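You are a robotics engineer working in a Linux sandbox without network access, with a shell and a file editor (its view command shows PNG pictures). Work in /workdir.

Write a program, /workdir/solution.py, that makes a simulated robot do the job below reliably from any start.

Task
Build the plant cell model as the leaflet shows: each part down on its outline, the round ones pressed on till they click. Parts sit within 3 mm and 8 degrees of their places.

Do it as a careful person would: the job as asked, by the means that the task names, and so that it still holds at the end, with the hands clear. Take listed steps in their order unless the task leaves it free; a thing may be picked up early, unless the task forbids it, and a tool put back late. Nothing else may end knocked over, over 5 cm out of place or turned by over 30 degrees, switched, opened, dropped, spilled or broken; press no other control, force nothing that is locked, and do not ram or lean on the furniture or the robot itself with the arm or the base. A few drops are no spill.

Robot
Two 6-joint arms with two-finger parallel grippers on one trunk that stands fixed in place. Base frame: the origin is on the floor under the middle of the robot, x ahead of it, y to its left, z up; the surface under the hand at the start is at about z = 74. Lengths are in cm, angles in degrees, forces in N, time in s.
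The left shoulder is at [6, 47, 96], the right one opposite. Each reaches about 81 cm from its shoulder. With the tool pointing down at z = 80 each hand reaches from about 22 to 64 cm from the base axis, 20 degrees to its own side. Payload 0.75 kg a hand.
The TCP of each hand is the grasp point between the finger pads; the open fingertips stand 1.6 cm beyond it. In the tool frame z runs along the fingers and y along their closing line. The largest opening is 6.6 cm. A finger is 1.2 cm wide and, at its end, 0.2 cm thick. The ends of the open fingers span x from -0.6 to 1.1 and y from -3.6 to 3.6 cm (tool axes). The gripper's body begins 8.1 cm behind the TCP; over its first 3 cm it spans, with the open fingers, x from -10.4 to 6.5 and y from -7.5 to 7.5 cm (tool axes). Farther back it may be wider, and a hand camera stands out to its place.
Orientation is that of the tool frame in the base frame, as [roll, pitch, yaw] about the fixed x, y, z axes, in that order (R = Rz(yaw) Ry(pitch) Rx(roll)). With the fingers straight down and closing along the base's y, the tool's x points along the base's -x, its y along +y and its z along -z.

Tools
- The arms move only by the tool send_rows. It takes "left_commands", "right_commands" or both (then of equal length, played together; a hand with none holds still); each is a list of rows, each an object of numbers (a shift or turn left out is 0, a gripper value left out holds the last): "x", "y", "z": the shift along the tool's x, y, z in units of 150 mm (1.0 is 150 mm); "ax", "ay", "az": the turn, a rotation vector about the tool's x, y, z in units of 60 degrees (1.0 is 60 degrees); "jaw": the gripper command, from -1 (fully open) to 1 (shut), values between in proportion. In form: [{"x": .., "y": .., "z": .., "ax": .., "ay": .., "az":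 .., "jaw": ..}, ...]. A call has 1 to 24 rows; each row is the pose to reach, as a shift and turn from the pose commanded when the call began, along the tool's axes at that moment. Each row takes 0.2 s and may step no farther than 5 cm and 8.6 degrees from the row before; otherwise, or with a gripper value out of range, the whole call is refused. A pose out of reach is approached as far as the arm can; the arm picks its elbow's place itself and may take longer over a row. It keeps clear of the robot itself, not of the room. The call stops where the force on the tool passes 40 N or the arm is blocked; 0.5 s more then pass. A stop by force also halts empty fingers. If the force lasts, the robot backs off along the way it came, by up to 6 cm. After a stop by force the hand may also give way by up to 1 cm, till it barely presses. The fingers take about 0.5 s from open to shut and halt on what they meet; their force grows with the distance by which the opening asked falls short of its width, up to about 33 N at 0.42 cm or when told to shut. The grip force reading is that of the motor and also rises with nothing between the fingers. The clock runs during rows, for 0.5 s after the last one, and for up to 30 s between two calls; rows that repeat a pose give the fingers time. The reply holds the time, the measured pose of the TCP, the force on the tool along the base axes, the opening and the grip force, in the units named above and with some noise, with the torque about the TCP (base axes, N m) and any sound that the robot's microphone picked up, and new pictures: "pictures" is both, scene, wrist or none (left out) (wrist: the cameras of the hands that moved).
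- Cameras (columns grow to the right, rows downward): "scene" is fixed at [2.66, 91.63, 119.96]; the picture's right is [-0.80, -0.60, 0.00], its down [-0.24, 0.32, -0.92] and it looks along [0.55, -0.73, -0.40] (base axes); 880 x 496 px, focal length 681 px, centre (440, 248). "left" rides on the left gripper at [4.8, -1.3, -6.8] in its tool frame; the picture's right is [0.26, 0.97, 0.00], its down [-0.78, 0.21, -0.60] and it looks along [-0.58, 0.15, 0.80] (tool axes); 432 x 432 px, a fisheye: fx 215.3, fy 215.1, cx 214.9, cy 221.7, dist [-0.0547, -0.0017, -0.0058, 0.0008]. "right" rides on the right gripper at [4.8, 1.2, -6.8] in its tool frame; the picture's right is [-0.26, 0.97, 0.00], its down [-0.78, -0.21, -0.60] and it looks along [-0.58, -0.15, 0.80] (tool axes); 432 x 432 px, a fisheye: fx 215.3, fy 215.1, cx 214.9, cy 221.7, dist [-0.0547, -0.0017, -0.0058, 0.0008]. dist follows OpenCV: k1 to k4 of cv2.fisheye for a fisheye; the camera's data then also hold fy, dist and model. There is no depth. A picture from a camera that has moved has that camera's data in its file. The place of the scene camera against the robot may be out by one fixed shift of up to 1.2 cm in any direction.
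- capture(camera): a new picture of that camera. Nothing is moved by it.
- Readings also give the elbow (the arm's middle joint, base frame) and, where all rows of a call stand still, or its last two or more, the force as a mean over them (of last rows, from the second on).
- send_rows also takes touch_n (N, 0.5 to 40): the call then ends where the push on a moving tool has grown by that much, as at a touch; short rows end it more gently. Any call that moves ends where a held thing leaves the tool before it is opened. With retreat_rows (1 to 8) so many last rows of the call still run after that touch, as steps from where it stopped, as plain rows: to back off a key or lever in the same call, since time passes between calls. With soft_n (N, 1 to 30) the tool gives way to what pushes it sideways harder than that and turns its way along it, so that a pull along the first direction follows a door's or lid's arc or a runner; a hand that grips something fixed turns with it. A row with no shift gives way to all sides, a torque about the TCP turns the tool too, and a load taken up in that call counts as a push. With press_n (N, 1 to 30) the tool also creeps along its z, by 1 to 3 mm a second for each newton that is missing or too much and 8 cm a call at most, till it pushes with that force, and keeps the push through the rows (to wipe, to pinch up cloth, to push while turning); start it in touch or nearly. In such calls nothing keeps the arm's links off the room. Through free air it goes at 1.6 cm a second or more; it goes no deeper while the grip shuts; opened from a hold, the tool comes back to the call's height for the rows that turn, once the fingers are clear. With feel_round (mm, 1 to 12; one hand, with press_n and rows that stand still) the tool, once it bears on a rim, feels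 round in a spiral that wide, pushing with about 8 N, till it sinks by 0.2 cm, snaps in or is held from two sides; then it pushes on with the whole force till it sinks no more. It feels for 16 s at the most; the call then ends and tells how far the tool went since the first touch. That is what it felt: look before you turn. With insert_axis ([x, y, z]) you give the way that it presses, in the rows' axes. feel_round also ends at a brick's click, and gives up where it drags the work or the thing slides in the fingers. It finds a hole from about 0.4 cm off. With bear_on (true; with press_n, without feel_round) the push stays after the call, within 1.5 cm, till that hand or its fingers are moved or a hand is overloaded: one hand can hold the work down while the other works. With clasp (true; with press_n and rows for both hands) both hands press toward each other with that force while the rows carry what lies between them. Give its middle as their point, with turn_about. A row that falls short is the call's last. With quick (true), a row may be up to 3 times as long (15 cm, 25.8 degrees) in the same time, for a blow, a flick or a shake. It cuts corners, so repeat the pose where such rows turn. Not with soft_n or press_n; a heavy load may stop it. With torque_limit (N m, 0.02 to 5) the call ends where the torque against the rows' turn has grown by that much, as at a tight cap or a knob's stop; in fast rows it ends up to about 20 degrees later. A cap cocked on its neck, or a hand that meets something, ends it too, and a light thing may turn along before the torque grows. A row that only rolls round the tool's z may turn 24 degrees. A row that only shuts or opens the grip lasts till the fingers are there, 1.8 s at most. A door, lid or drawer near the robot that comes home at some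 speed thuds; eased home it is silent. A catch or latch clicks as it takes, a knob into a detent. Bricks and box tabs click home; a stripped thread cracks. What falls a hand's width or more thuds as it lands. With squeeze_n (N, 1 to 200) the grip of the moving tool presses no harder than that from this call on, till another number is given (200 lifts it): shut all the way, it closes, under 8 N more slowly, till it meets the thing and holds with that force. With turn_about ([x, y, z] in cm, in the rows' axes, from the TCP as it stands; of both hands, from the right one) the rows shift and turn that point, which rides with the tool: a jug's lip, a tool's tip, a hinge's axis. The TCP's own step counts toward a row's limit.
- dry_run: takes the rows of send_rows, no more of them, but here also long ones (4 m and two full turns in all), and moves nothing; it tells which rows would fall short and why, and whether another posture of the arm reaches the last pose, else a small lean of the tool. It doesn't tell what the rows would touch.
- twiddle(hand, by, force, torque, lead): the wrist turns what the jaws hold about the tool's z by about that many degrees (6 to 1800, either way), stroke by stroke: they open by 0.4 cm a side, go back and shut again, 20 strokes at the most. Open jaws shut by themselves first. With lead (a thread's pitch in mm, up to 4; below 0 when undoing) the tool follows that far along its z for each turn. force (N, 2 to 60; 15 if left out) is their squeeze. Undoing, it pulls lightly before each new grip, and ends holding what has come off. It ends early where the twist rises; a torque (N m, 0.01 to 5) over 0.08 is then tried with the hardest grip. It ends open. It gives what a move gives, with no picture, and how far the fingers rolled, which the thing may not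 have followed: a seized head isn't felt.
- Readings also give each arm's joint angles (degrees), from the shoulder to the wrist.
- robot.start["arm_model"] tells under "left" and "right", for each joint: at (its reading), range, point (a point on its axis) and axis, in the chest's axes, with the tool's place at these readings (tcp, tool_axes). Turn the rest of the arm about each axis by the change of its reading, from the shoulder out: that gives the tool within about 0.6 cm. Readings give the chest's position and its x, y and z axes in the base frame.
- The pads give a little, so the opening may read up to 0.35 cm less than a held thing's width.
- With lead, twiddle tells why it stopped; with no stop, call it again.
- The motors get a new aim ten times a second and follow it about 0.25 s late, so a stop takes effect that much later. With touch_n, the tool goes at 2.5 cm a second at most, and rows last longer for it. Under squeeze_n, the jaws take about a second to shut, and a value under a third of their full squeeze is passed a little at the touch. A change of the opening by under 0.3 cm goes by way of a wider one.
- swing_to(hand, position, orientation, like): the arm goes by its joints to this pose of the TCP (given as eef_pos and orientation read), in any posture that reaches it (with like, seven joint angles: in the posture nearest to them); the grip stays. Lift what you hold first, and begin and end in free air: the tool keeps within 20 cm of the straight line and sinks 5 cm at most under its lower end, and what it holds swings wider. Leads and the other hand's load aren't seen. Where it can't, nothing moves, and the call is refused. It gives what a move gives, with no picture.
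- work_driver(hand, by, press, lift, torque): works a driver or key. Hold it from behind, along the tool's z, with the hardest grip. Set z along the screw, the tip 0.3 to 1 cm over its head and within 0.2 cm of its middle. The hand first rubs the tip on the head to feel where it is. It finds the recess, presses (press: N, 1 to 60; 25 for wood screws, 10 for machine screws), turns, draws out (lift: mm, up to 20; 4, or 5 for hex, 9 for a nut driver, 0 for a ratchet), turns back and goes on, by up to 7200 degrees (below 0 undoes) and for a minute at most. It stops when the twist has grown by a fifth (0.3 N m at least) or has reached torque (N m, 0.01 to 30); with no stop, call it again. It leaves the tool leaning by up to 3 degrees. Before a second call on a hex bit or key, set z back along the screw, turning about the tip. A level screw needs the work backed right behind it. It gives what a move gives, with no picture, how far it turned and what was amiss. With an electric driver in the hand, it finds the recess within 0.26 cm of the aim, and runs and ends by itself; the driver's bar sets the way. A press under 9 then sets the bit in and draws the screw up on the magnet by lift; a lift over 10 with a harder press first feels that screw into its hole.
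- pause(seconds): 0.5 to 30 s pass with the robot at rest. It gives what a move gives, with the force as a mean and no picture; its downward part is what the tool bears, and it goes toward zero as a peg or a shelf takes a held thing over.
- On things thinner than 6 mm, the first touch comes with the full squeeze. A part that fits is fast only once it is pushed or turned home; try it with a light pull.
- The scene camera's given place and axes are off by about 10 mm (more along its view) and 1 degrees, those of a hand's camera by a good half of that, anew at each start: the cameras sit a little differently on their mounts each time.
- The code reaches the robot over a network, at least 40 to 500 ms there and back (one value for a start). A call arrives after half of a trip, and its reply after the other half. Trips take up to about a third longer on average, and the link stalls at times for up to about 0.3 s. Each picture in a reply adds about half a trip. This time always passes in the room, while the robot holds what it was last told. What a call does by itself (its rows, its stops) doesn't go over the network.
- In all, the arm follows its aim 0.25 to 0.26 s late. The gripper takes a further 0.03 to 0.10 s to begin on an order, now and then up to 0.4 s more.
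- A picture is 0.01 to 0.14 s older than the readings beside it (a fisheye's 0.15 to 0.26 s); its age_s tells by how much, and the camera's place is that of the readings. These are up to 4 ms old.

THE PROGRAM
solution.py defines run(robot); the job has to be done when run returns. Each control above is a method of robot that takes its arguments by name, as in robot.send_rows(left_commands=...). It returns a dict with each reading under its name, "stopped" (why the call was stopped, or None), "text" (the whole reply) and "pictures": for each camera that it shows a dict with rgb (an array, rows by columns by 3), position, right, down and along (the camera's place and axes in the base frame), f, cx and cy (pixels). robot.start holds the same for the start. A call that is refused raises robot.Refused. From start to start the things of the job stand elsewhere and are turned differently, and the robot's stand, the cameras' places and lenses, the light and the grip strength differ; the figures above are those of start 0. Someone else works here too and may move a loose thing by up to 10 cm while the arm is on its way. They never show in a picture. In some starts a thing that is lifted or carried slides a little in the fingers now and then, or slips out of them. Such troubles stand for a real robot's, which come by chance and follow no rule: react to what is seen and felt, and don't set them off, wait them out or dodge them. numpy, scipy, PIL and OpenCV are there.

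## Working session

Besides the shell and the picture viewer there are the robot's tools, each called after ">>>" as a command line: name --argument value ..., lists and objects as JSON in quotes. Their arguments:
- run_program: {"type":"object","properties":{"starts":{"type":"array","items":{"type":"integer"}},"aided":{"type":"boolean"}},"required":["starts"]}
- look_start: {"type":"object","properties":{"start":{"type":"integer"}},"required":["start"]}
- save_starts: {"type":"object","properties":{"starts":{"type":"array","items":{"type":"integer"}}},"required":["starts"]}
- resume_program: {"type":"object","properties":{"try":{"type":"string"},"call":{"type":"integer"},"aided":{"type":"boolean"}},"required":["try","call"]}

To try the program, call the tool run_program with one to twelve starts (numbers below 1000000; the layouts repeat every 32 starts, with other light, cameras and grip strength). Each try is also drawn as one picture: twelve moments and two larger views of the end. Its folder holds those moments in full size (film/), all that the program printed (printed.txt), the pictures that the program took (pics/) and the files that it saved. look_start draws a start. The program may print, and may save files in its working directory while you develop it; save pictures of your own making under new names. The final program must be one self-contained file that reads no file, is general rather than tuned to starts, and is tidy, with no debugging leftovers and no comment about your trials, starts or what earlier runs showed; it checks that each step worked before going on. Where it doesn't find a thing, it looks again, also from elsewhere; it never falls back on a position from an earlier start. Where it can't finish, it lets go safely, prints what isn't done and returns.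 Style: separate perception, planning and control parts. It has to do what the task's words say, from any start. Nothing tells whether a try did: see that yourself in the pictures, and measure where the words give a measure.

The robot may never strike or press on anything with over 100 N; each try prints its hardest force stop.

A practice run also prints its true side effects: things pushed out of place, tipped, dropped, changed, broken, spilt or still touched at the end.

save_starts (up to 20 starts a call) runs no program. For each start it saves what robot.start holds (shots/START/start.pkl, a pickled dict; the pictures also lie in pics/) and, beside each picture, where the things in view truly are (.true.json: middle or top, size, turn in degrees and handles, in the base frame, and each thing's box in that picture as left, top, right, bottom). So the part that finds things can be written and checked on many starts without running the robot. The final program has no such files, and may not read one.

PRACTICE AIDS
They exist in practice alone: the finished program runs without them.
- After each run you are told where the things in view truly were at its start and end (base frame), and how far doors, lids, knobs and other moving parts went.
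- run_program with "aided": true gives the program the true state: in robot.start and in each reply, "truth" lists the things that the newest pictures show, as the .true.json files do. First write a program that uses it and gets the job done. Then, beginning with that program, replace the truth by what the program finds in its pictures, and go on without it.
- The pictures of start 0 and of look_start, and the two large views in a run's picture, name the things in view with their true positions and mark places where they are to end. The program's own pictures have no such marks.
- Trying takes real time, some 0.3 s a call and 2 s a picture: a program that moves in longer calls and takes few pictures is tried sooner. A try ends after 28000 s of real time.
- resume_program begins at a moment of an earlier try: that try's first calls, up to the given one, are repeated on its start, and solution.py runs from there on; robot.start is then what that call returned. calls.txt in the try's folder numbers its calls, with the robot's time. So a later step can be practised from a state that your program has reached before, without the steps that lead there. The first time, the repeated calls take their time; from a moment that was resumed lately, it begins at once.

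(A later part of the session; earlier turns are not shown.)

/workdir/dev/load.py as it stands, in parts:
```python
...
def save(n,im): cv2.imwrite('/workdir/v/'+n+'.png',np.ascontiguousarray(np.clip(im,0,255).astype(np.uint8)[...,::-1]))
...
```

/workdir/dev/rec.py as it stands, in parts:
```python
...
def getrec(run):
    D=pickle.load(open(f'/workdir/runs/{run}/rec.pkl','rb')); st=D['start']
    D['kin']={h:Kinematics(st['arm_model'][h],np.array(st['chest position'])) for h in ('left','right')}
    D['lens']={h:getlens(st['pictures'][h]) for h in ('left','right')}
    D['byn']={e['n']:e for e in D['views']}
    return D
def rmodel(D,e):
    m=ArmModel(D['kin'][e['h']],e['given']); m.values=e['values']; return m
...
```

>>> run_program --starts '[8,9,10,11,12,13,14,15]' --aided true

```text
start 8: the program ran to its end; ended at 1082 s after 563 calls; force stops 0; side effects: none; picture: runs/014_start8/film.png
truly, at the start (base frame, cm): cell base middle [48.2, -0.7, 75.3], turned -171.0 degrees; blue vacuole middle [59.2, -25.5, 75.9], turned -38.0 degrees; green chloroplast middle [43.2, -43.3, 74.9], turned 75.0 degrees; green chloroplast middle [48.9, 32.8, 75.5], turned 151.0 degrees; green chloroplast middle [43.4, -25.4, 75.5], turned -44.0 degrees; orange mitochondrion middle [60.0, 39.0, 75.5], turned -121.0 degrees; orange mitochondrion middle [29.6, -26.7, 74.9], turned -8.0 degrees; orange mitochondrion middle [48.7, 19.7, 74.9], turned -162.0 degrees; pink golgi body middle [31.5, -36.4, 74.9], turned -40.0 degrees; teal reticulum middle [69.8, 42.7, 74.9], turned -72.0 degrees; yellow reticulum middle [30.1, 16.2, 74.9], turned 15.0 degrees; purple nucleus middle [68.4, 29.7, 75.4], turned -40.0 degrees; red vesicle middle [23.7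, 25.4, 74.9], turned 92.0 degrees; red vesicle middle [38.5, -19.7, 74.9], turned 156.0 degrees; white starch grain middle [50.6, -25.3, 75.6], turned 26.0 degrees; black nucleolus middle [61.5, 24.4, 75.4], turned -45.0 degrees
truly, at the end (base frame, cm): cell base middle [40.3, -0.1, 75.3], turned -170.0 degrees; blue vacuole middle [37.2, -0.6, 77.3], turned 10.0 degrees; green chloroplast middle [33.8, -8.0, 76.9], turned -5.0 degrees; green chloroplast middle [29.2, -2.1, 76.9], turned 101.0 degrees; green chloroplast middle [45.8, -6.7, 76.9], turned -162.0 degrees; orange mitochondrion middle [32.0, 5.3, 76.9], turned -2.0 degrees; orange mitochondrion middle [39.7, -6.7, 76.9], turned 30.0 degrees; orange mitochondrion middle [51.5, -5.3, 76.9], turned 40.0 degrees; pink golgi body middle [38.3, 6.3, 76.9], turned -161.0 degrees; teal reticulum middle [48.3, 5.1, 76.9], turned 3.0 degrees; yellow reticulum middle [45.4, 8.7, 76.9], turned 10.0 degrees; purple nucleus middle [49.1, -0.3, 77.5], turned -73.0 degrees; red vesicle middle [42.9, 4.7, 76.9], turned -37.0 degrees; red vesicle middle [28.5, 3.4, 76.9], turned 107.0 degrees; white starch grain middle [44.5, -3.0, 77.0], turned 51.0 degrees; black nucleolus middle [49.1, -0.3, 79.1], turned -79.0 degrees

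start 9: the program ran to its end; ended at 881 s after 448 calls; force stops 0; side effects: none; picture: runs/014_start9/film.png
truly, at the start (base frame, cm): cell base middle [48.4, 4.3, 75.3], turned -157.0 degrees; blue vacuole middle [59.0, -29.7, 75.9], turned -8.0 degrees; green chloroplast middle [42.4, -18.2, 75.5], turned -6.0 degrees; green chloroplast middle [48.5, 24.1, 75.5], turned -14.0 degrees; green chloroplast middle [49.7, -42.7, 74.9], turned 148.0 degrees; orange mitochondrion middle [46.9, 37.8, 75.5], turned -103.0 degrees; orange mitochondrion middle [33.9, -42.2, 74.9], turned -52.0 degrees; orange mitochondrion middle [36.5, 24.4, 74.9], turned 106.0 degrees; pink golgi body middle [47.7, -30.1, 75.5], turned 112.0 degrees; teal reticulum middle [60.4, 39.6, 75.5], turned -71.0 degrees; yellow reticulum middle [30.8, 25.0, 74.9], turned -58.0 degrees; purple nucleus middle [72.0, 33.0, 75.4], turned 17.0 degrees; red vesicle middle [73.7, 27.2, 74.9], turned -161.0 degrees; red vesicle middle [32.3, -24.8, 74.9], turned -66.0 degrees; white starch grain middle [32.7, -15.6, 75.0], turned 157.0 degrees; black nucleolus middle [53.6, 39.9, 75.4], turned 129.0 degrees
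truly, at the end (base frame, cm): cell base middle [41.0, 4.4, 75.3], turned -157.0 degrees; blue vacuole middle [38.1, 3.1, 77.3], turned 23.0 degrees; green chloroplast middle [47.8, -0.9, 76.9], turned 31.0 degrees; green chloroplast middle [30.6, -0.1, 76.9], turned -67.0 degrees; green chloroplast middle [36.4, -4.7, 76.9], turned -172.0 degrees; orange mitochondrion middle [53.0, 1.7, 76.9], turned 52.0 degrees; orange mitochondrion middle [41.9, -2.2, 76.9], turned -137.0 degrees; orange mitochondrion middle [31.7, 7.8, 76.9], turned 11.0 degrees; pink golgi body middle [37.7, 10.2, 76.9], turned -147.0 degrees; teal reticulum middle [47.7, 11.1, 76.9], turned -164.0 degrees; yellow reticulum middle [44.1, 14.0, 76.9], turned 23.0 degrees; purple nucleus middle [49.6, 6.1, 77.5], turned -16.0 degrees; red vesicle middle [42.5, 9.6, 76.9], turned 102.0 degrees; red vesicle middle [28.7, 5.1, 76.9], turned -164.0 degrees; white starch grain middle [45.7, 2.5, 77.0], turned -108.0 degrees; black nucleolus middle [49.6, 6.1, 79.1], turned 90.0 degrees

start 10: the program ran to its end; ended at 880 s after 433 calls; force stops 0; side effects: none; picture: runs/014_start10/film.png
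truly, at the start (base frame, cm): cell base middle [52.7, -6.9, 75.3], turned -94.0 degrees; blue vacuole middle [57.0, -41.5, 75.9], turned -5.0 degrees; green chloroplast middle [60.5, -34.3, 75.5], turned -51.0 degrees; green chloroplast middle [49.6, 17.3, 75.5], turned -113.0 degrees; green chloroplast middle [65.2, -52.1, 74.9], turned 58.0 degrees; orange mitochondrion middle [68.8, 18.3, 74.9], turned -48.0 degrees; orange mitochondrion middle [41.0, -50.2, 74.9], turned 55.0 degrees; orange mitochondrion middle [59.2, 23.5, 75.5], turned -8.0 degrees; pink golgi body middle [57.4, -28.9, 75.5], turned 9.0 degrees; teal reticulum middle [48.5, 26.9, 75.5], turned -173.0 degrees; yellow reticulum middle [74.0, 23.7, 74.9], turned -107.0 degrees; purple nucleus middle [27.5, 16.3, 75.4], turned -117.0 degrees; red vesicle middle [54.8, 24.3, 75.5], turned 160.0 degrees; red vesicle middle [33.6, -43.7, 74.9], turned 110.0 degrees; white starch grain middle [33.1, -31.2, 75.0], turned 41.0 degrees; black nucleolus middle [35.5, -14.4, 74.8], turned -26.0 degrees
truly, at the end (base frame, cm): cell base middle [37.5, -7.2, 75.3], turned -93.0 degrees; blue vacuole middle [37.4, -10.4, 77.3], turned 87.0 degrees; green chloroplast middle [36.8, -18.5, 76.9], turned 177.0 degrees; green chloroplast middle [45.2, -3.5, 76.9], turned -85.0 degrees; green chloroplast middle [43.6, -15.4, 76.9], turned 72.0 degrees; orange mitochondrion middle [43.8, -9.4, 76.9], turned -73.0 degrees; orange mitochondrion middle [30.3, -14.0, 76.9], turned 75.0 degrees; orange mitochondrion middle [45.3, 2.3, 76.9], turned -64.0 degrees; pink golgi body middle [30.9, -7.6, 76.9], turned 97.0 degrees; teal reticulum middle [34.4, 1.8, 76.9], turned 78.0 degrees; yellow reticulum middle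 [30.2, -0.2, 76.9], turned 86.0 degrees; purple nucleus middle [39.8, 1.3, 77.5], turned -108.0 degrees; red vesicle middle [33.5, -3.6, 76.9], turned 141.0 degrees; red vesicle middle [31.3, -17.9, 76.9], turned 153.0 degrees; white starch grain middle [41.3, -3.8, 77.0], turned 173.0 degrees; black nucleolus middle [39.8, 1.3, 79.1], turned 97.0 degrees

start 11: the program ran to its end; ended at 817 s after 464 calls; force stops 0; side effects: none; picture: runs/014_start11/film.png
truly, at the start (base frame, cm): cell base middle [39.7, -1.0, 75.3], turned -90.0 degrees; blue vacuole middle [57.0, -36.5, 75.9], turned -5.0 degrees; green chloroplast middle [55.2, -23.6, 75.5], turned -143.0 degrees; green chloroplast middle [52.1, 19.0, 75.5], turned -157.0 degrees; green chloroplast middle [49.3, -19.6, 74.9], turned -10.0 degrees; orange mitochondrion middle [42.1, 21.1, 75.5], turned -165.0 degrees; orange mitochondrion middle [48.0, -47.8, 74.9], turned 165.0 degrees; orange mitochondrion middle [49.2, 32.1, 75.5], turned 80.0 degrees; pink golgi body middle [24.6, -33.4, 74.9], turned 175.0 degrees; teal reticulum middle [43.4, 33.2, 75.5], turned -70.0 degrees; yellow reticulum middle [42.0, 46.5, 74.9], turned 117.0 degrees; purple nucleus middle [60.6, 34.9, 76.0], turned 92.0 degrees; red vesicle middle [49.2, -26.3, 75.5], turned -90.0 degrees; white starch grain middle [66.8, -31.7, 75.0], turned 108.0 degrees; black nucleolus middle [46.9, 20.6, 75.4], turned -43.0 degrees; parts board middle [52.0, 27.5, 74.5], turned -90.0 degrees
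truly, at the end (base frame, cm): cell base middle [39.7, -1.0, 75.3], turned -90.0 degrees; blue vacuole middle [39.8, -4.2, 77.3], turned 90.0 degrees; green chloroplast middle [46.3, -8.8, 76.9], turned -105.0 degrees; green chloroplast middle [47.2, 3.1, 76.9], turned 98.0 degrees; green chloroplast middle [39.7, -12.3, 76.9], turned -1.0 degrees; orange mitochondrion middle [46.9, 8.9, 76.9], turned 120.0 degrees; orange mitochondrion middle [32.9, -8.2, 76.9], turned -102.0 degrees; orange mitochondrion middle [46.1, -2.8, 76.9], turned 110.0 degrees; pink golgi body middle [33.1, -1.8, 76.9], turned 100.0 degrees; teal reticulum middle [36.1, 7.8, 76.9], turned -98.0 degrees; yellow reticulum middle [32.0, 5.6, 76.9], turned 90.0 degrees; purple nucleus middle [41.5, 7.6, 77.5], turned -11.0 degrees; red vesicle middle [35.5, 2.4, 76.9], turned 47.0 degrees; red vesicle middle [34.1, -12.0, 76.9], turned -1.0 degrees; white starch grain middle [43.3, 2.6, 77.0], turned 167.0 degrees; black nucleolus middle [41.5, 7.6, 79.1], turned -163.0 degrees

start 12: the program ran to its end; ended at 1092 s after 525 calls; force stops 0; side effects: none; picture: runs/014_start12/film.png
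truly, at the start (base frame, cm): cell base middle [52.5, 3.4, 75.3], turned -92.0 degrees; blue vacuole middle [55.9, -40.7, 75.3], turned -2.0 degrees; green chloroplast middle [29.9, -32.0, 74.9], turned 31.0 degrees; green chloroplast middle [30.2, 13.1, 74.9], turned 131.0 degrees; green chloroplast middle [57.3, -25.1, 75.5], turned 78.0 degrees; orange mitochondrion middle [28.2, 25.0, 74.9], turned -167.0 degrees; orange mitochondrion middle [44.1, -40.4, 74.9], turned -156.0 degrees; orange mitochondrion middle [54.9, 40.1, 75.5], turned 50.0 degrees; pink golgi body middle [55.1, -33.9, 75.5], turned 4.0 degrees; teal reticulum middle [57.1, 30.2, 75.5], turned 119.0 degrees; yellow reticulum middle [42.1, 26.7, 75.5], turned 83.0 degrees; purple nucleus middle [67.0, 32.4, 75.4], turned -168.0 degrees; red vesicle middle [34.3, 35.6, 74.9], turned 71.0 degrees; red vesicle middle [60.0, -17.3, 75.5], turned 173.0 degrees; white starch grain middle [31.0, 4.7, 75.0], turned -31.0 degrees; black nucleolus middle [47.3, 33.5, 75.4], turned 50.0 degrees
truly, at the end (base frame, cm): cell base middle [47.4, 6.5, 75.3], turned -92.0 degrees; blue vacuole middle [56.0, -41.4, 75.3], turned 1.0 degrees; green chloroplast middle [47.1, -4.7, 76.9], turned 178.0 degrees; green chloroplast middle [55.0, 10.5, 76.9], turned -83.0 degrees; green chloroplast middle [53.7, -1.5, 76.9], turned 73.0 degrees; orange mitochondrion middle [53.7, 4.6, 76.9], turned -72.0 degrees; orange mitochondrion middle [40.4, -0.5, 76.9], turned -104.0 degrees; orange mitochondrion middle [54.9, 16.3, 76.9], turned -62.0 degrees; pink golgi body middle [40.8, 5.9, 76.9], turned 99.0 degrees; teal reticulum middle [44.1, 15.4, 76.9], turned 80.0 degrees; yellow reticulum middle [39.9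, 13.3, 76.9], turned -92.0 degrees; purple nucleus middle [49.4, 15.1, 77.5], turned 145.0 degrees; red vesicle middle [43.3, 10.0, 76.9], turned -61.0 degrees; red vesicle middle [41.6, -4.3, 76.9], turned 71.0 degrees; white starch grain middle [51.1, 10.0, 77.0], turned -19.0 degrees; black nucleolus middle [49.4, 15.1, 79.1], turned -23.0 degrees
Not done: the grip on the vacuole didn't hold

start 13: the program ran to its end; ended at 776 s after 401 calls; force stops 0; side effects: none; picture: runs/014_start13/film.png
truly, at the start (base frame, cm): cell base middle [49.4, 0.9, 75.3], turned -89.0 degrees; blue vacuole middle [60.1, -21.5, 75.9], turned -103.0 degrees; green chloroplast middle [29.7, -31.1, 74.9], turned -68.0 degrees; green chloroplast middle [37.7, 45.0, 74.9], turned 63.0 degrees; green chloroplast middle [49.6, -44.6, 74.9], turned -16.0 degrees; orange mitochondrion middle [27.8, 30.7, 74.9], turned 142.0 degrees; orange mitochondrion middle [39.2, -41.2, 74.9], turned 130.0 degrees; orange mitochondrion middle [58.3, 35.4, 75.5], turned 110.0 degrees; pink golgi body middle [59.3, -33.1, 75.5], turned 74.0 degrees; teal reticulum middle [58.5, 27.6, 75.5], turned 87.0 degrees; yellow reticulum middle [43.2, 45.2, 74.9], turned -21.0 degrees; purple nucleus middle [52.4, 32.9, 76.0], turned -177.0 degrees; red vesicle middle [66.3, 34.0, 74.9], turned 166.0 degrees; red vesicle middle [54.8, -31.3, 75.5], turned 80.0 degrees; white starch grain middle [49.9, -22.1, 75.6], turned -114.0 degrees; black nucleolus middle [29.6, 11.3, 74.8], turned 140.0 degrees
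truly, at the end (base frame, cm): cell base middle [37.5, 1.2, 75.3], turned -89.0 degrees; blue vacuole middle [37.7, -1.9, 77.3], turned -89.0 degrees; green chloroplast middle [37.7, -10.1, 76.9], turned -179.0 degrees; green chloroplast middle [45.0, 5.5, 76.9], turned 99.0 degrees; green chloroplast middle [44.2, -6.5, 76.9], turned 76.0 degrees; orange mitochondrion middle [44.6, 11.3, 76.9], turned 121.0 degrees; orange mitochondrion middle [30.8, -6.0, 76.9], turned -101.0 degrees; orange mitochondrion middle [44.0, -0.5, 76.9], turned 110.0 degrees; pink golgi body middle [30.9, 0.4, 76.9], turned 102.0 degrees; teal reticulum middle [33.8, 9.9, 76.9], turned -97.0 degrees; yellow reticulum middle [29.7, 7.7, 76.9], turned -89.0 degrees; purple nucleus middle [39.2, 9.9, 77.5], turned 85.0 degrees; red vesicle middle [33.3, 4.6, 76.9], turned 122.0 degrees; red vesicle middle [32.2, -9.8, 76.9], turned 79.0 degrees; white starch grain middle [41.1, 4.9, 77.0], turned -55.0 degrees; black nucleolus middle [39.2, 9.9, 79.1], turned -9.0 degrees

start 14: the program ran to its end; ended at 985 s after 546 calls; force stops 0; side effects: none; picture: runs/014_start14/film.png
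truly, at the start (base frame, cm): cell base middle [52.8, 7.4, 75.3], turned -89.0 degrees; blue vacuole middle [43.6, -18.3, 75.9], turned 90.0 degrees; green chloroplast middle [35.1, -13.6, 74.9], turned -120.0 degrees; green chloroplast middle [74.0, 34.7, 74.9], turned 64.0 degrees; green chloroplast middle [39.1, -34.3, 74.9], turned 130.0 degrees; orange mitochondrion middle [32.7, 31.6, 74.9], turned -10.0 degrees; orange mitochondrion middle [60.0, -40.3, 74.9], turned 102.0 degrees; orange mitochondrion middle [48.9, 43.2, 75.5], turned 103.0 degrees; pink golgi body middle [50.4, -19.8, 75.5], turned -89.0 degrees; teal reticulum middle [52.8, 31.6, 75.5], turned -103.0 degrees; yellow reticulum middle [23.5, 32.1, 74.9], turned -22.0 degrees; purple nucleus middle [35.0, 14.5, 75.4], turned 128.0 degrees; red vesicle middle [60.9, 34.6, 75.5], turned 157.0 degrees; red vesicle middle [29.1, -18.2, 74.9], turned -116.0 degrees; white starch grain middle [48.6, -35.9, 75.0], turned -38.0 degrees; black nucleolus middle [61.5, 25.5, 74.8], turned -140.0 degrees
truly, at the end (base frame, cm): cell base middle [37.1, 7.4, 75.3], turned -89.0 degrees; blue vacuole middle [37.3, 4.3, 77.3], turned 91.0 degrees; green chloroplast middle [43.9, -0.2, 76.9], turned -104.0 degrees; green chloroplast middle [44.5, 11.8, 76.9], turned -81.0 degrees; green chloroplast middle [37.3, -3.8, 76.9], turned -179.0 degrees; orange mitochondrion middle [43.5, 5.7, 76.9], turned -69.0 degrees; orange mitochondrion middle [30.4, 0.1, 76.9], turned 79.0 degrees; orange mitochondrion middle [44.1, 17.6, 76.9], turned 121.0 degrees; pink golgi body middle [30.5, 6.6, 76.9], turned -79.0 degrees; teal reticulum middle [33.3, 16.1, 76.9], turned 83.0 degrees; yellow reticulum middle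 [29.3, 13.9, 76.9], turned -89.0 degrees; purple nucleus middle [38.7, 16.1, 77.5], turned 89.0 degrees; red vesicle middle [32.8, 10.8, 76.9], turned -112.0 degrees; red vesicle middle [31.8, -3.7, 76.9], turned -163.0 degrees; white starch grain middle [40.6, 11.1, 77.0], turned 101.0 degrees; black nucleolus middle [38.7, 16.1, 79.1], turned -139.0 degrees

start 15: the program ran to its end; ended at 978 s after 492 calls; force stops 0; side effects: none; picture: runs/014_start15/film.png
truly, at the start (base frame, cm): cell base middle [52.8, 4.0, 75.3], turned -92.0 degrees; blue vacuole middle [31.1, -29.1, 75.3], turned -121.0 degrees; green chloroplast middle [43.1, -18.0, 75.5], turned -165.0 degrees; green chloroplast middle [31.0, 12.8, 74.9], turned -7.0 degrees; green chloroplast middle [31.1, -16.6, 74.9], turned 73.0 degrees; orange mitochondrion middle [36.4, 19.8, 74.9], turned -100.0 degrees; orange mitochondrion middle [65.5, -31.0, 74.9], turned -83.0 degrees; orange mitochondrion middle [48.4, 31.6, 75.5], turned 74.0 degrees; pink golgi body middle [59.1, -39.9, 74.9], turned 89.0 degrees; teal reticulum middle [28.6, 36.4, 74.9], turned 9.0 degrees; yellow reticulum middle [25.4, 25.2, 74.9], turned 161.0 degrees; purple nucleus middle [74.2, 34.9, 75.4], turned -66.0 degrees; red vesicle middle [52.8, 37.6, 75.5], turned -14.0 degrees; red vesicle middle [62.9, -38.4, 74.9], turned -112.0 degrees; white starch grain middle [37.1, -13.0, 75.0], turned 172.0 degrees; black nucleolus middle [37.2, 5.5, 74.8], turned -176.0 degrees
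truly, at the end (base frame, cm): cell base middle [37.9, 4.2, 75.3], turned -92.0 degrees; blue vacuole middle [37.8, 1.1, 77.3], turned 88.0 degrees; green chloroplast middle [37.6, -7.0, 76.9], turned 178.0 degrees; green chloroplast middle [44.3, -3.8, 76.9], turned -107.0 degrees; green chloroplast middle [45.5, 8.2, 76.9], turned 96.0 degrees; orange mitochondrion middle [45.4, 14.0, 76.9], turned -62.0 degrees; orange mitochondrion middle [30.9, -2.7, 76.9], turned 76.0 degrees; orange mitochondrion middle [44.3, 2.2, 76.9], turned -72.0 degrees; pink golgi body middle [31.3, 3.7, 76.9], turned -81.0 degrees; teal reticulum middle [34.6, 13.1, 76.9], turned -100.0 degrees; yellow reticulum middle [30.4, 11.0, 76.9], turned 88.0 degrees; purple nucleus middle [40.0, 12.8, 77.5], turned -5.0 degrees; red vesicle middle [33.8, 7.8, 76.9], turned -45.0 degrees; red vesicle middle [32.1, -6.6, 76.9], turned 35.0 degrees; white starch grain middle [41.6, 7.7, 77.0], turned 168.0 degrees; black nucleolus middle [40.0, 12.8, 79.1], turned 14.0 degrees
```

```bash
cd /workdir; python3 dev/l1.py 014_start{8,9,10,11,12,13,14,15} | grep -vE '^ *[0-9]+ [a-z]+ [LR] t[0-9]+ (SET *|FIT[0-9]+ t[0-9]+ (v[-.0-9]+ |snap |s[01][.0-9]+ ){1,4}OK *)$'
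```

```text
== 014_start8 pull 8.9 left pulled 
  77 vesicl L t10 FIT1 t10 [inhand 98 .31,-.17,-.03,-8.54,-14.91,-.08] SB(98):the cell base or the held part has moved FIT1 t27 v.57 v.56 v.55 v.48 v.45 snap F OK 
 215 teal L t30 FIT4 t30 [inhand 233 -.54,-.11,-.01,.33,-6.81,7.88] SB(233):the cell base or the held part has moved SET 
 238 teal L t15 FIT4 t15 v.63 v.77 v.32 v.13 s0.94 OK 
 563 1082 END placed 15 real 1520 cpu 134 pics 168

== 014_start9 pull 8.7 left pulled 
 368 nucleu L t30 FIT12 t30 v.54 v.52 v.44 snap v-.05 OK 
 448  881 END placed 15 real 1220 cpu 121 pics 140

== 014_start10 pull 16.1 right 
  46 nucleo R t0 SET pulled 
 212 mitoch L t15 FIT6 t15 v.49 v.45 v.55 v.39 v.09 s0.91 OK 
 294 mitoch R t0 FIT8 t0 [inhand 303 .28,.01,-.01,.03,-.16,4.06] v.37 v.03 s0.89 OK 
 433  880 END placed 15 real 1222 cpu 123 pics 142

== 014_start11 pull 0.0 None 
 206 mitoch L t25 FIT7 t25 v.48 v.42 [inhand 222 .71,.00,-1.07,-.03,-7.44,.01] v.47 v-.41 s0.18 NOTOK 
 235 mitoch L t25 SB(242):the fingers didn't get round the mitochondrion 
 242 mitoch L t25 SB(249):the fingers didn't get round the mitochondrion 
 249 mitoch R t20 SB(258):the grip on the mitochondrion didn't hold 
 258 mitoch R t20 FIT7 t20 v.65 v.70 v.29 v.05 s0.86 OK 
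 464  817 END placed 15 real 1211 cpu 130 pics 151

== 014_start12 pull 5.9 left SB(46):the cell base isn't where it was pull 8.5 left pulled 
  56 starch L t10 FIT0 t10 v.33 snap v-.08 pop NOTOK 
 108 vesicl L t0 FIT1 t1 [inhand 120 .14,-.05,-.09,-2.48,-5.38,.01] v.40 v.22 snap F OK 
 129 vesicl R t15 SB(144):the grip on the vesicle didn't hold 
 144 vesicl R t20 SB(146):the vesicle isn't where it was 
 186 teal L t0 SB(194):the grip on the teal reticulum didn't hold 
 399 nucleu L t15 SB(418):the fingers didn't get round the nucleus 
 458 vacuol R t25 SB(468):the grip on the vacuole didn't hold 
 468 vacuol R t25 SB(476):the grip on the vacuole didn't hold 
 476 vacuol R t0 SB(484):the grip on the vacuole didn't hold 
 484 vacuol R t25 SB(492):the grip on the vacuole didn't hold 
 492 vacuol R t10 SB(500):the grip on the vacuole didn't hold 
 500 vacuol R t25 SB(508):the grip on the vacuole didn't hold 
 508 vacuol R t20 SB(517):the grip on the vacuole didn't hold 
 517 vacuol R t20 SB(525):the grip on the vacuole didn't hold 
 525 1091 END placed 14 real 1500 cpu 142 pics 167

== 014_start13 pull 12.8 left 
  43 nucleo L t0 SET pulled 
 401  776 END placed 15 real 1111 cpu 113 pics 130

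== 014_start14 pull 16.4 left 
  43 nucleu L t0 SET pulled 
  67 starch R t25 FIT0 t25 v.79 v1.00 v.23 snap v-.05 OK 
 330 chloro L t40 SET [inhand 340 .00,-.76,-.31,-.11,-.02,-.02] 
 441 nucleo L t10 SB(452):the grip on the nucleolus didn't hold 
 452 nucleo L t15 SB(469):the fingers didn't get round the nucleolus 
 469 nucleo L t10 SB(484):the fingers didn't get round the nucleolus 
 484 nucleo L t10 SB(501):the fingers didn't get round the nucleolus 
 546  985 END placed 15 real 1382 cpu 136 pics 168

== 014_start15 pull 15.9 left 
  43 starch R t0 SET [inhand 53 .09,-.03,-.52,.04,1.13,.01] SB(53):the starch grain has swung in the fingers SET 
  86 nucleo L t0 SET pulled 
 293 mitoch R t0 FIT8 t0 [inhand 303 -.14,.01,-.52,-.01,2.00,.25] v.54 v.56 v.27 v-.09 s0.89 OK 
 338 chloro L t35 FIT9 t35 v.55 v.50 v.47 v.46 v-.07 s0.94 OK 
 450 nucleo L t10 FIT13 t10 v.22 v.06 snap F OK 
 492  978 END placed 15 real 1349 cpu 139 pics 157
```

```bash
cd /workdir; p(){ echo "== $1"; awk -v a=$2 -v b=$3 '$1>=a && $1<=b' runs/$1/log.txt | cut -c1-140; }; p 014_start12 458 492; p 014_start12 68 80;  p 014_start12 129 146; p 014_start12 186 194; p 014_start12 399 418; cd dev; BOX=90,100,350,360 python3 rec.py 014_start12 4 1.5 464 466 474 482 142 192 410 414
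```

```text
== 014_start12
 458  930   OK 13 TRUE [49.6, 15.0] z79.6 y-23 l0 slot[0.03 0.1 ] 69
 458  930 TAKE vacuole right (56.0,-40.6,74.06 y-2 l0) h-17 t25 skew -15 gap 6.6 cost 6.9
 464  948     stand _surround [ 0.01  0.01 -0.04  0.2 ] 0.92 (56.2,-40.3,73.87 y-2 l0) TRUE [55.9, -40.7] z74.0 y-2 l0
 466  952     stand _close_on [ 0.11  0.01  0.06 -1.  ] 0.81 (56.3,-40.4,73.94 y-3 l0) TRUE [56.0, -40.8] z74.0 y-3 l0
 468  956 SETBACK take the grip on the vacuole didn't hold
 468  956 TAKE vacuole right (56.3,-40.4,73.94 y-3 l0) h-3 t25 skew 0 gap 6.6 cost 8.1
 472  963     stand _surround [-0.07 -0.02 -0.07 -0.05] 0.91 (56.2,-40.4,73.83 y-3 l0) TRUE [56.0, -40.8] z74.0 y-3 l0
 474  970     stand _close_on [ 0.1  -0.2   0.06  0.52] 0.82 (56.3,-40.5,73.89 y-2 l0) TRUE [56.1, -40.9] z74.0 y-3 l0
 476  974 SETBACK take the grip on the vacuole didn't hold
 476  974 TAKE vacuole right (56.3,-40.5,73.89 y-2 l0) h-2 t0 skew 0 gap 6.6 cost 10.8
 480  982     stand _surround [ 0.01 -0.01 -0.01  0.1 ] 1.00 (56.3,-40.5,73.86 y-2 l0) TRUE [56.1, -40.9] z74.0 y-3 l0
 482  988     stand _close_on [ 0.03 -0.21  0.06  0.79] 0.98 (56.3,-40.7,73.92 y-2 l0) TRUE [56.1, -41.1] z74.0 y-2 l0
 484  992 SETBACK take the grip on the vacuole didn't hold
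 484  992 TAKE vacuole right (56.3,-40.7,73.92 y-2 l0) h-17 t25 skew -15 gap 6.6 cost 12.6
 488 1001     stand _surround [-0.01  0.03 -0.04 -0.02] 0.92 (56.4,-40.7,73.88 y-2 l0) TRUE [56.1, -41.1] z74.0 y-2 l0
 490 1008     stand _close_on [ 0.03 -0.18  0.03 -0.56] 0.81 (56.4,-40.9,73.91 y-2 l0) TRUE [56.1, -41.2] z74.0 y-2 l1
 492 1012 SETBACK take the grip on the vacuole didn't hold
 492 1012 TAKE vacuole right (56.4,-40.9,73.91 y-2 l0) h13 t10 skew 15 gap 6.6 cost 16.3
== 014_start12
  69  185     settle [ 0.07  0.02 -0.04]
  70  185     inhand [-0.03 -0.    0.02 -0.03  0.04 -0.01] 0.90
  70  185     sight [ 0.15 -0.14  1.26  0.3   0.05 -0.05] 345 0.91
  70  185     hover [0.03 0.02 0.  ]
  71  188     lower 1 [0.   0.03 0.33] [12.5, -10.3, -0.4]
  72  190    ! send_rows  snap
  72  190     lower 0 [ 0.01 -0.03 -0.08] [-12.2, 10.9, -4.3]
  73  191    ! send_rows  pop
  75  193   NOT OK 0 TRUE [51.1, 10.0] z76.1 y-18 l0 slot[-0.03 -0.02] 74
  75  193 TAKE starch grain left (51.0,10.3,75.99 y13 l0) h-32 t10 skew -0 gap 4.2 cost 0.2
  79  199     stand _surround [-0.    0.01 -0.06 -0.17] 0.92 (51.0,10.4,76.01 y13 l0) TRUE [51.1, 10.0] z76.1 y-18 l0 slot[-0.03 -0.02] 74
== 014_start12
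 129  284   OK 1 TRUE [43.4, 9.8] z77.0 y-61 l6 slot[0.24 0.09] 31
 129  284 TAKE vesicle right (60.2,-17.0,74.26 y-0 l0) h30 t15 skew 0 gap 3.6 cost 3.7
 137  304     stand _surround [-0.    0.01  0.02 -0.28] 0.91 (60.0,-16.9,74.51 y-0 l0) TRUE [60.0, -17.3] z74.6 y173 l0
 139  308     settle [ 0.02  0.15 -0.05]
 140  308     stand _surround [0.05 0.01 0.01 0.75] 0.91 (60.0,-16.9,74.52 y1 l0) TRUE [60.0, -17.3] z74.6 y173 l0
 142  312     stand _close_on [-0.15  0.13  0.57  0.  ] 0.20 (59.9,-16.7,75.08 y-0 l0) TRUE [58.7, -18.7] z74.6 y102 l0
 144  316 SETBACK take the grip on the vesicle didn't hold
 144  316 TAKE vesicle right (60.0,-16.9,74.51 y-0 l0) h165 t20 skew -0 gap 3.6 cost 2.9
 146  322 SETBACK take the vesicle isn't where it was
 146  322 TAKE vesicle right (58.7,-18.5,74.67 y-0 l0) h75 t15 skew 0 gap 3.6 cost 0.7
== 014_start12
 186  402     seat 0.93
 186  402   OK 3 TRUE [39.9, 13.3] z76.0 y-92 l0 slot[ 0.07 -0.03] 0
 186  402 TAKE teal reticulum left (57.0,30.4,74.27 y118 l0) h-62 t0 skew 0 gap 4.2 cost 0.0
 190  410     stand _surround [-0.03  0.02  0.01 -0.3 ] 0.99 (56.9,30.5,74.50 y119 l0) TRUE [57.1, 30.2] z74.6 y119 l0
 192  414     stand _close_on [-0.54 -0.33 -0.44 -4.59] 0.61 (57.4,30.2,74.06 y114 l0) TRUE [57.1, 30.2] z74.6 y119 l0
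 194  418 SETBACK take the grip on the teal reticulum didn't hold
 194  418 TAKE teal reticulum left (57.4,30.2,74.06 y114 l0) h-66 t0 skew 0 gap 4.2 cost 2.9
== 014_start12
 399  815     seat 0.96
 399  815   OK 11 TRUE [47.1, -4.7] z76.0 y178 l0 slot[-0.1   0.09] 0
 399  815 TAKE nucleus left (66.8,32.8,73.99 y-0 l0) h-15 t15 skew -0 gap 6.6 cost 0.8
 405  835     stand _surround [ 0.05 -0.    0.06 -0.3 ] 0.88 (66.9,32.7,73.90 y-1 l0) TRUE [67.0, 32.4] z74.0 y-168 l0
 407  839     settle [ 0.23 -0.06  0.36]
 408  839     stand _surround [-0.03 -0.   -0.07  0.68] 0.85 (66.8,32.7,73.83 y0 l0) TRUE [67.0, 32.4] z74.0 y-168 l0
 410  844     settle [ 0.19 -0.02  0.14]
 411  844     stand _surround [ 0.01 -0.02 -0.05  0.79] 0.85 (66.8,32.7,73.82 y1 l0) TRUE [67.0, 32.4] z74.0 y-168 l0
 413  848     settle [ 0.07 -0.02  0.29]
 414  848     stand _surround [-0.08  0.01 -0.01 -1.49] 0.86 (66.7,32.7,73.84 y-2 l0) TRUE [67.0, 32.4] z74.0 y-168 l0
 416  853     settle [ 0.2  -0.06  0.22]
 418  856 SETBACK take the fingers didn't get round the nucleus
 418  856 TAKE nucleus left (66.7,32.7,73.85 y-0 l0) h15 t20 skew 0 gap 6.6 cost 1.4
```

View /workdir/v/r.png

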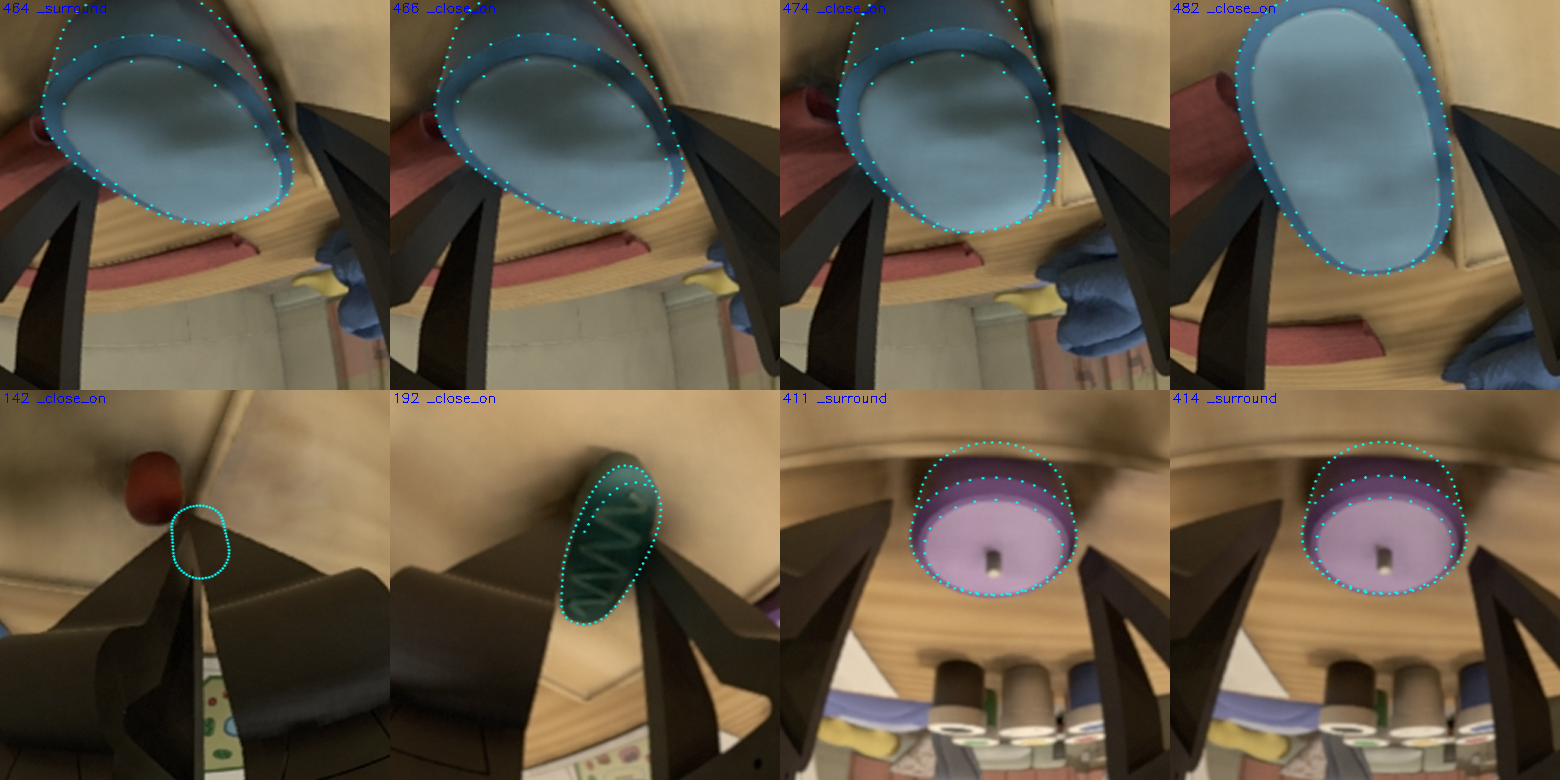

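```bash
cd /workdir/dev; cat > c2.py <<'E'
from rec import *
D=getrec(sys.argv[1]); a,b=int(sys.argv[2]),int(sys.argv[3])
e=[e for e in D['views'] if e['n']>=a][0]; m=rmodel(D,e); h=e['h']
for i in range(a,b+1):
    n,k,r=D['calls'][i-1]
    if n=='capture': continue
    print(i,len(k.get(h+'_commands',[])),r[h+'_eef_pos'],np.delete(r[h+'_joint angles'],2),r[h+'_wrist_force'],r[h+'_finger_gap'],r[h+'_finger_force'],r.get('stopped') or '',r.get('heard') or '')
E
python3 c2.py 014_start12 462 466;python3 c2.py 014_start12 471 474; python3 c2.py 014_start12 479 482; echo; python3 c2.py 014_start12 136 142; echo; python3 c2.py 014_start12 403 416; echo;  python3 c2.py 014_start12 70 74; BOX=130,130,290,290 python3 rec.py 014_start12 4 2.5 137 140 190 192
```

```text
463 8 [55.77, -41.05, 76.69] [ 11.4  35.8 101.3 -29.2  24.4  55.4] [-5.9, -1.6, -0.2] 6.59 0.1  
465 1 [55.83, -41.14, 76.78] [ 11.4  35.7 101.2 -30.   24.4  56.2] [1.0, -0.6, 1.1] 5.61 7.2  
471 7 [55.86, -41.12, 76.5] [  8.6  35.2 102.9 -15.1  18.8  26.7] [-0.2, 0.3, -0.9] 6.59 0.1  
473 1 [55.94, -41.03, 76.58] [  8.7  35.2 102.9 -14.9  18.5  26.4] [3.8, 1.2, -2.4] 5.66 7.9  
479 7 [56.29, -41.03, 76.48] [ 6.2 45.6 77.2  1.7 57.6  9.1] [-5.7, -0.1, -0.7] 6.57 0.1  
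481 1 [56.38, -40.93, 76.57] [ 6.3 45.6 77.2  1.8 57.5  8.9] [-0.3, 1.0, -1.0] 5.66 8.0  

136 7 [60.28, -17.56, 76.98] [28.  58.  52.6  1.7 54.6 -1.6] [-13.0, -8.3, -0.3] 3.6 0.0  
138 4 [59.97, -17.56, 76.64] [28.  58.3 52.5  2.2 55.3 -1.6] [-12.4, -6.7, -0.9] 3.6 0.7  
139 4 [60.11, -17.32, 76.79] [28.  58.1 52.8  2.7 54.5 -2.3] [13.6, 7.3, -1.5] 3.6 0.1  
141 1 [60.01, -17.5, 76.86] [28.  57.9 52.9  2.3 55.  -1.8] [-2.8, -1.6, 0.3] 0.01 4.5  

404 8 [67.37, 32.8, 76.71] [11.9 60.5 48.4  4.4 55.1 -3.6] [14.8, -2.4, -2.7] 6.6 0.0  
406 4 [66.59, 32.96, 76.06] [11.9 60.5 49.4  4.3 55.8 -3.1] [-10.4, 3.0, -1.7] 6.6 0.2  
407 5 [67.4, 32.76, 77.16] [11.9 59.9 48.9  4.5 55.  -3.6] [1.8, 0.4, -1.2] 6.6 0.1  
409 5 [66.95, 32.78, 76.43] [11.9 60.5 48.7  4.6 55.7 -3.4] [5.8, -0.9, -1.8] 6.6 0.1  
410 5 [67.3, 32.79, 76.9] [11.9 60.2 48.7  4.3 55.1 -3.6] [11.0, -2.3, -1.9] 6.6 0.0  
412 4 [67.1, 32.83, 76.87] [11.9 60.1 48.8  4.3 55.7 -3.1] [7.6, -1.6, -2.1] 6.6 0.0  
413 4 [67.17, 32.75, 77.04] [11.8 60.2 48.2  4.8 56.2 -3.9] [-15.5, 2.4, 0.3] 6.6 0.0  
415 5 [66.72, 32.92, 76.28] [11.8 60.7 48.5  4.7 56.6 -3.5] [-11.8, 2.6, -2.0] 6.6 0.0  
416 5 [67.22, 32.74, 76.97] [11.8 60.1 48.6  4.9 55.6 -3.5] [15.1, -2.5, -1.8] 6.6 0.1  

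71 7 [51.25, 10.11, 78.77] [38.7 51.6 61.   1.8 57.4  8.4] [12.5, -10.3, -0.4] 2.05 32.6  
72 6 [51.28, 10.06, 78.36] [38.7 52.  61.   1.8 56.9  8.4] [-12.2, 10.9, -4.3] 2.05 32.0  snap
73 1 [51.33, 10.0, 78.4] [38.7 52.  60.9  1.8 56.8  8.5] [-6.0, 5.0, -0.9] 3.19 0.0  pop
74 6 [51.28, 9.92, 82.45] [38.7 48.3 59.9  2.  61.2  8.2] [11.8, -9.3, -1.5] 3.19 0.0  
```

View /workdir/v/r.png

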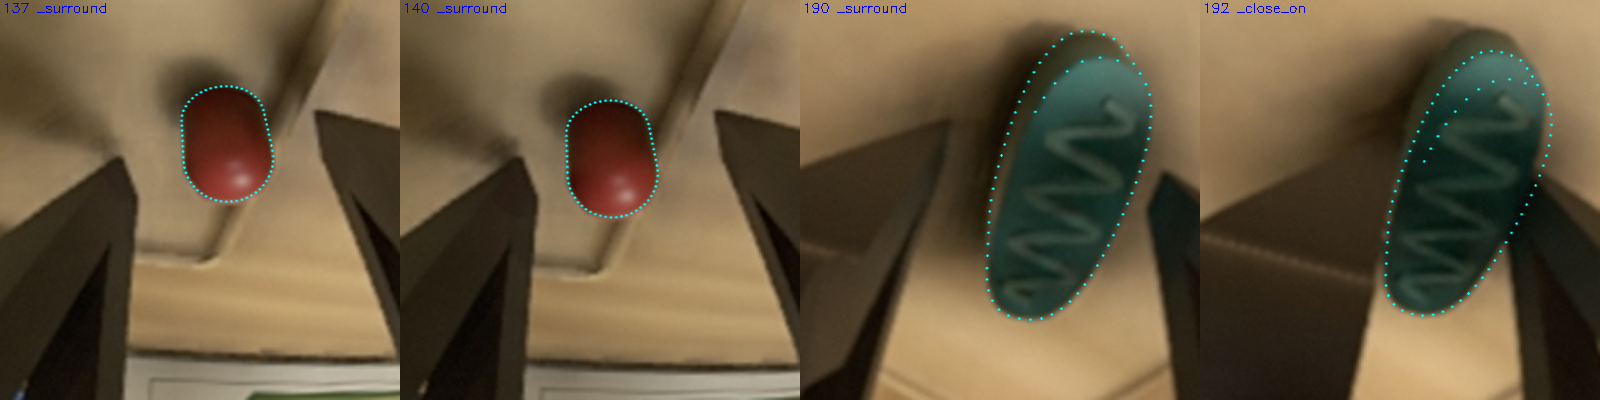

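```bash
cd /workdir; p(){ echo "== $1"; awk -v a=$2 -v b=$3 '$1>=a && $1<=b' runs/$1/log.txt | cut -c1-130; }; p 014_start14 441 484 | grep -v settle; p 014_start14 330 343; p 014_start11 219 258 | grep -v settle; cd dev; BOX=130,130,290,290 python3 rec.py 014_start14 4 2.3 448 450 458 476 336 338 340 340; cp ../v/r.png ../v/r1.png;  BOX=110,110,310,310 python3 rec.py 014_start11 4 1.84 216 222 229 232 235 240 247 256; python3 -c "
from PIL import Image
a,b=Image.open('../v/r1.png'),Image.open('../v/r.png'); im=Image.new('RGB',(a.width,a.height+b.height)); im.paste(a,(0,0)); im.paste(b,(0,a.height)); im.save('../v/r.png')"
```

```text
== 014_start14
 441  813   OK 12 TRUE [38.9, 15.9] z77.3 y89 l0 slot[0.13 0.15] -2
 441  813 TAKE nucleolus left (61.2,25.0,74.14 y-0 l0) h105 t10 skew -0 gap 3.8 cost 0.5
 446  824     stand _surround [ 0.07 -0.    0.34 -0.05] 0.84 (61.3,25.0,74.18 y-0 l0) TRUE [61.5, 25.5] z74.0 y-140 l0
 448  826     stand _surround [-0.01 -0.    0.06  0.  ] 0.84 (61.3,25.0,74.24 y-0 l0) TRUE [61.5, 25.5] z74.0 y-140 l0
 450  829     stand _close_on [-0.04  0.03 -0.34 -0.17] 0.89 (61.3,25.0,73.86 y-1 l0) TRUE [61.5, 25.5] z74.1 y-140 l0
 452  832 SETBACK take the grip on the nucleolus didn't hold
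 452  832 TAKE nucleolus left (61.3,25.0,73.86 y-0 l0) h45 t15 skew 0 gap 2.9 cost 2.2
 456  840     stand _surround [ 0.1   0.1  -0.26  0.1 ] 0.98 (61.3,25.1,73.96 y-0 l0) TRUE [61.5, 25.6] z74.0 y-140 l0
 459  844     stand _surround [ 0.01  0.01 -0.08  0.22] 0.97 (61.3,25.1,73.88 y-0 l0) TRUE [61.5, 25.6] z74.0 y-140 l0
 462  848     stand _surround [0.01 0.   0.08 0.28] 0.97 (61.3,25.1,74.00 y-0 l0) TRUE [61.5, 25.6] z74.0 y-140 l0
 465  852     stand _surround [-0.03 -0.03  0.05  0.05] 1.00 (61.3,25.1,73.99 y-0 l0) TRUE [61.5, 25.6] z74.0 y-140 l0
 469  859 SETBACK take the fingers didn't get round the nucleolus
 469  859 TAKE nucleolus left (61.4,25.1,73.96 y-0 l0) h90 t10 skew -0 gap 3.8 cost 2.4
 473  866     stand _surround [ 0.04 -0.1   0.43 -2.26] 0.80 (61.3,24.9,74.36 y-3 l0) TRUE [61.5, 25.6] z74.0 y-140 l0
 475  868     stand _surround [-0.07  0.11 -0.51 -0.5 ] 0.83 (61.3,25.0,73.86 y-1 l0) TRUE [61.5, 25.6] z74.0 y-140 l0
 478  872     stand _surround [-0.02  0.01  0.15  0.09] 0.78 (61.3,25.0,74.26 y-0 l0) TRUE [61.5, 25.6] z74.0 y-140 l0
 481  876     stand _surround [ 0.    0.05 -0.34 -0.51] 0.83 (61.3,25.1,73.82 y-1 l0) TRUE [61.5, 25.6] z74.0 y-140 l0
 484  881 SETBACK take the fingers didn't get round the nucleolus
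 484  881 TAKE nucleolus left (61.3,25.0,74.07 y-0 l0) h-30 t10 skew -0 gap 2.9 cost 2.2
== 014_start14
 330  617     seat 0.93
 330  617   OK 8 TRUE [30.4, 0.1] z76.0 y79 l0 slot[-0.02 -0.03] 0
 330  617 TAKE chloroplast left (73.9,33.8,73.86 y63 l0) h-27 t40 skew 90 gap 6.0 cost 8.0
 335  631     stand _surround [ 0.01  0.01  0.07 -0.06] 0.83 (74.0,34.1,74.12 y63 l0) TRUE [74.0, 34.7] z74.0 y64 l0
 337  634     stand _close_on [ 0.04 -0.01  0.01 -0.42] 0.81 (74.1,34.2,74.12 y63 l0) TRUE [74.1, 34.8] z74.0 y64 l0
 338  636   held [1.13 0.04 1.99] gap 3.9
 338  636 SET (60.0,38.0,74.60 y0 l0) h-89 t40
 340  641     inhand [ 0.   -0.76 -0.31 -0.11 -0.02 -0.02] 0.87
 343  647 TAKE chloroplast left (60.0,38.0,74.60 y0 l0) h0 t0 skew 0 gap 4.1 cost 0.0
== 014_start11
 219  419     inhand [ 0.01  0.01 -0.    0.   -0.13  0.05] 0.83
 219  419     sight [-0.2  -0.04  1.27  0.05 -0.16  0.05] 212 0.93
 219  419     hover [-0.    0.04  0.  ]
 220  422     lower 1 [0.04 0.04 0.48] [5.2, -5.9, -1.5]
 221  424     lower 0 [-0.18 -0.03  0.42] [-3.9, 4.5, 2.0]
 222  424     inhand [ 0.71  0.   -1.07 -0.03 -7.44  0.01] 0.62
 222  424     sight [ 0.55 -0.03 -0.63 -0.08 -7.51 -0.11] 186 0.89
 224  426     inhand [ 0.   -0.01  0.01 -0.04  0.35  0.07] 0.45
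 224  426     sight [ 0.47 -0.15  1.38 -0.39 -6.82 -0.02] 221 0.90
 229  433     inhand [-0.   -0.   -0.   -0.03  0.12  0.07] 0.43
 229  433     sight [-0.16 -0.12  1.16  0.03  0.26  0.42] 220 0.89
 229  433     hover [ 0.01 -0.05  0.  ]
 230  436     lower 1 [0.   0.14 0.47] [-9.4, 9.0, -1.1]
 231  438     lower 0 [ 0.18  0.11 -0.41] [-0.7, 1.1, -1.4]
 232  438     inhand [-0.   -0.01 -0.01 -0.03  0.04  0.1 ] 0.44
 232  438     sight [ 0.22  0.07 -0.45  0.36 -1.15 -0.08] 182 0.87
 235  442     seat 0.18
 235  442   NOT OK 7 TRUE [45.8, -3.2] z75.9 y114 l24 slot[ 0.4 -0.3] 4
 235  442 TAKE mitochondrion left (46.5,-3.1,76.07 y110 l0) h-70 t25 skew 0 gap 3.7 cost 1.8
 240  450     stand _surround [ 0.14 -0.65  0.35 -8.49] 0.48 (46.9,-3.8,75.85 y110 l0) TRUE [45.8, -3.2] z75.9 y114 l24 slot[ 0.4 
 242  453 SETBACK take the fingers didn't get round the mitochondrion
 242  453 TAKE mitochondrion left (46.4,-4.2,75.50 y119 l0) h-61 t25 skew 0 gap 3.7 cost 3.6
 247  460     stand _surround [ 0.4  -0.28 -0.17 -0.37] 0.30 (46.2,-2.5,75.81 y108 l0) TRUE [45.8, -3.2] z75.9 y114 l24 slot[ 0.4 
 249  464 SETBACK take the fingers didn't get round the mitochondrion
 249  464 TAKE mitochondrion right (46.1,-3.0,75.98 y108 l0) h-87 t20 skew -15 gap 4.0 cost 4.9
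 254  477     stand _surround [-0.01 -0.02 -0.01  1.13] 0.61 (46.2,-3.5,75.98 y119 l0) TRUE [45.8, -3.2] z75.9 y114 l24 slot[ 0.4 
 256  480     stand _close_on [ 0.12  0.12 -0.11 -6.03] 0.51 (46.1,-3.5,75.87 y113 l0) TRUE [45.9, -3.1] z75.9 y109 l21 slot[ 0.3 
 258  484 SETBACK take the grip on the mitochondrion didn't hold
 258  484 TAKE mitochondrion right (46.1,-3.5,75.87 y113 l0) h-67 t20 skew 0 gap 3.7 cost 6.4
```

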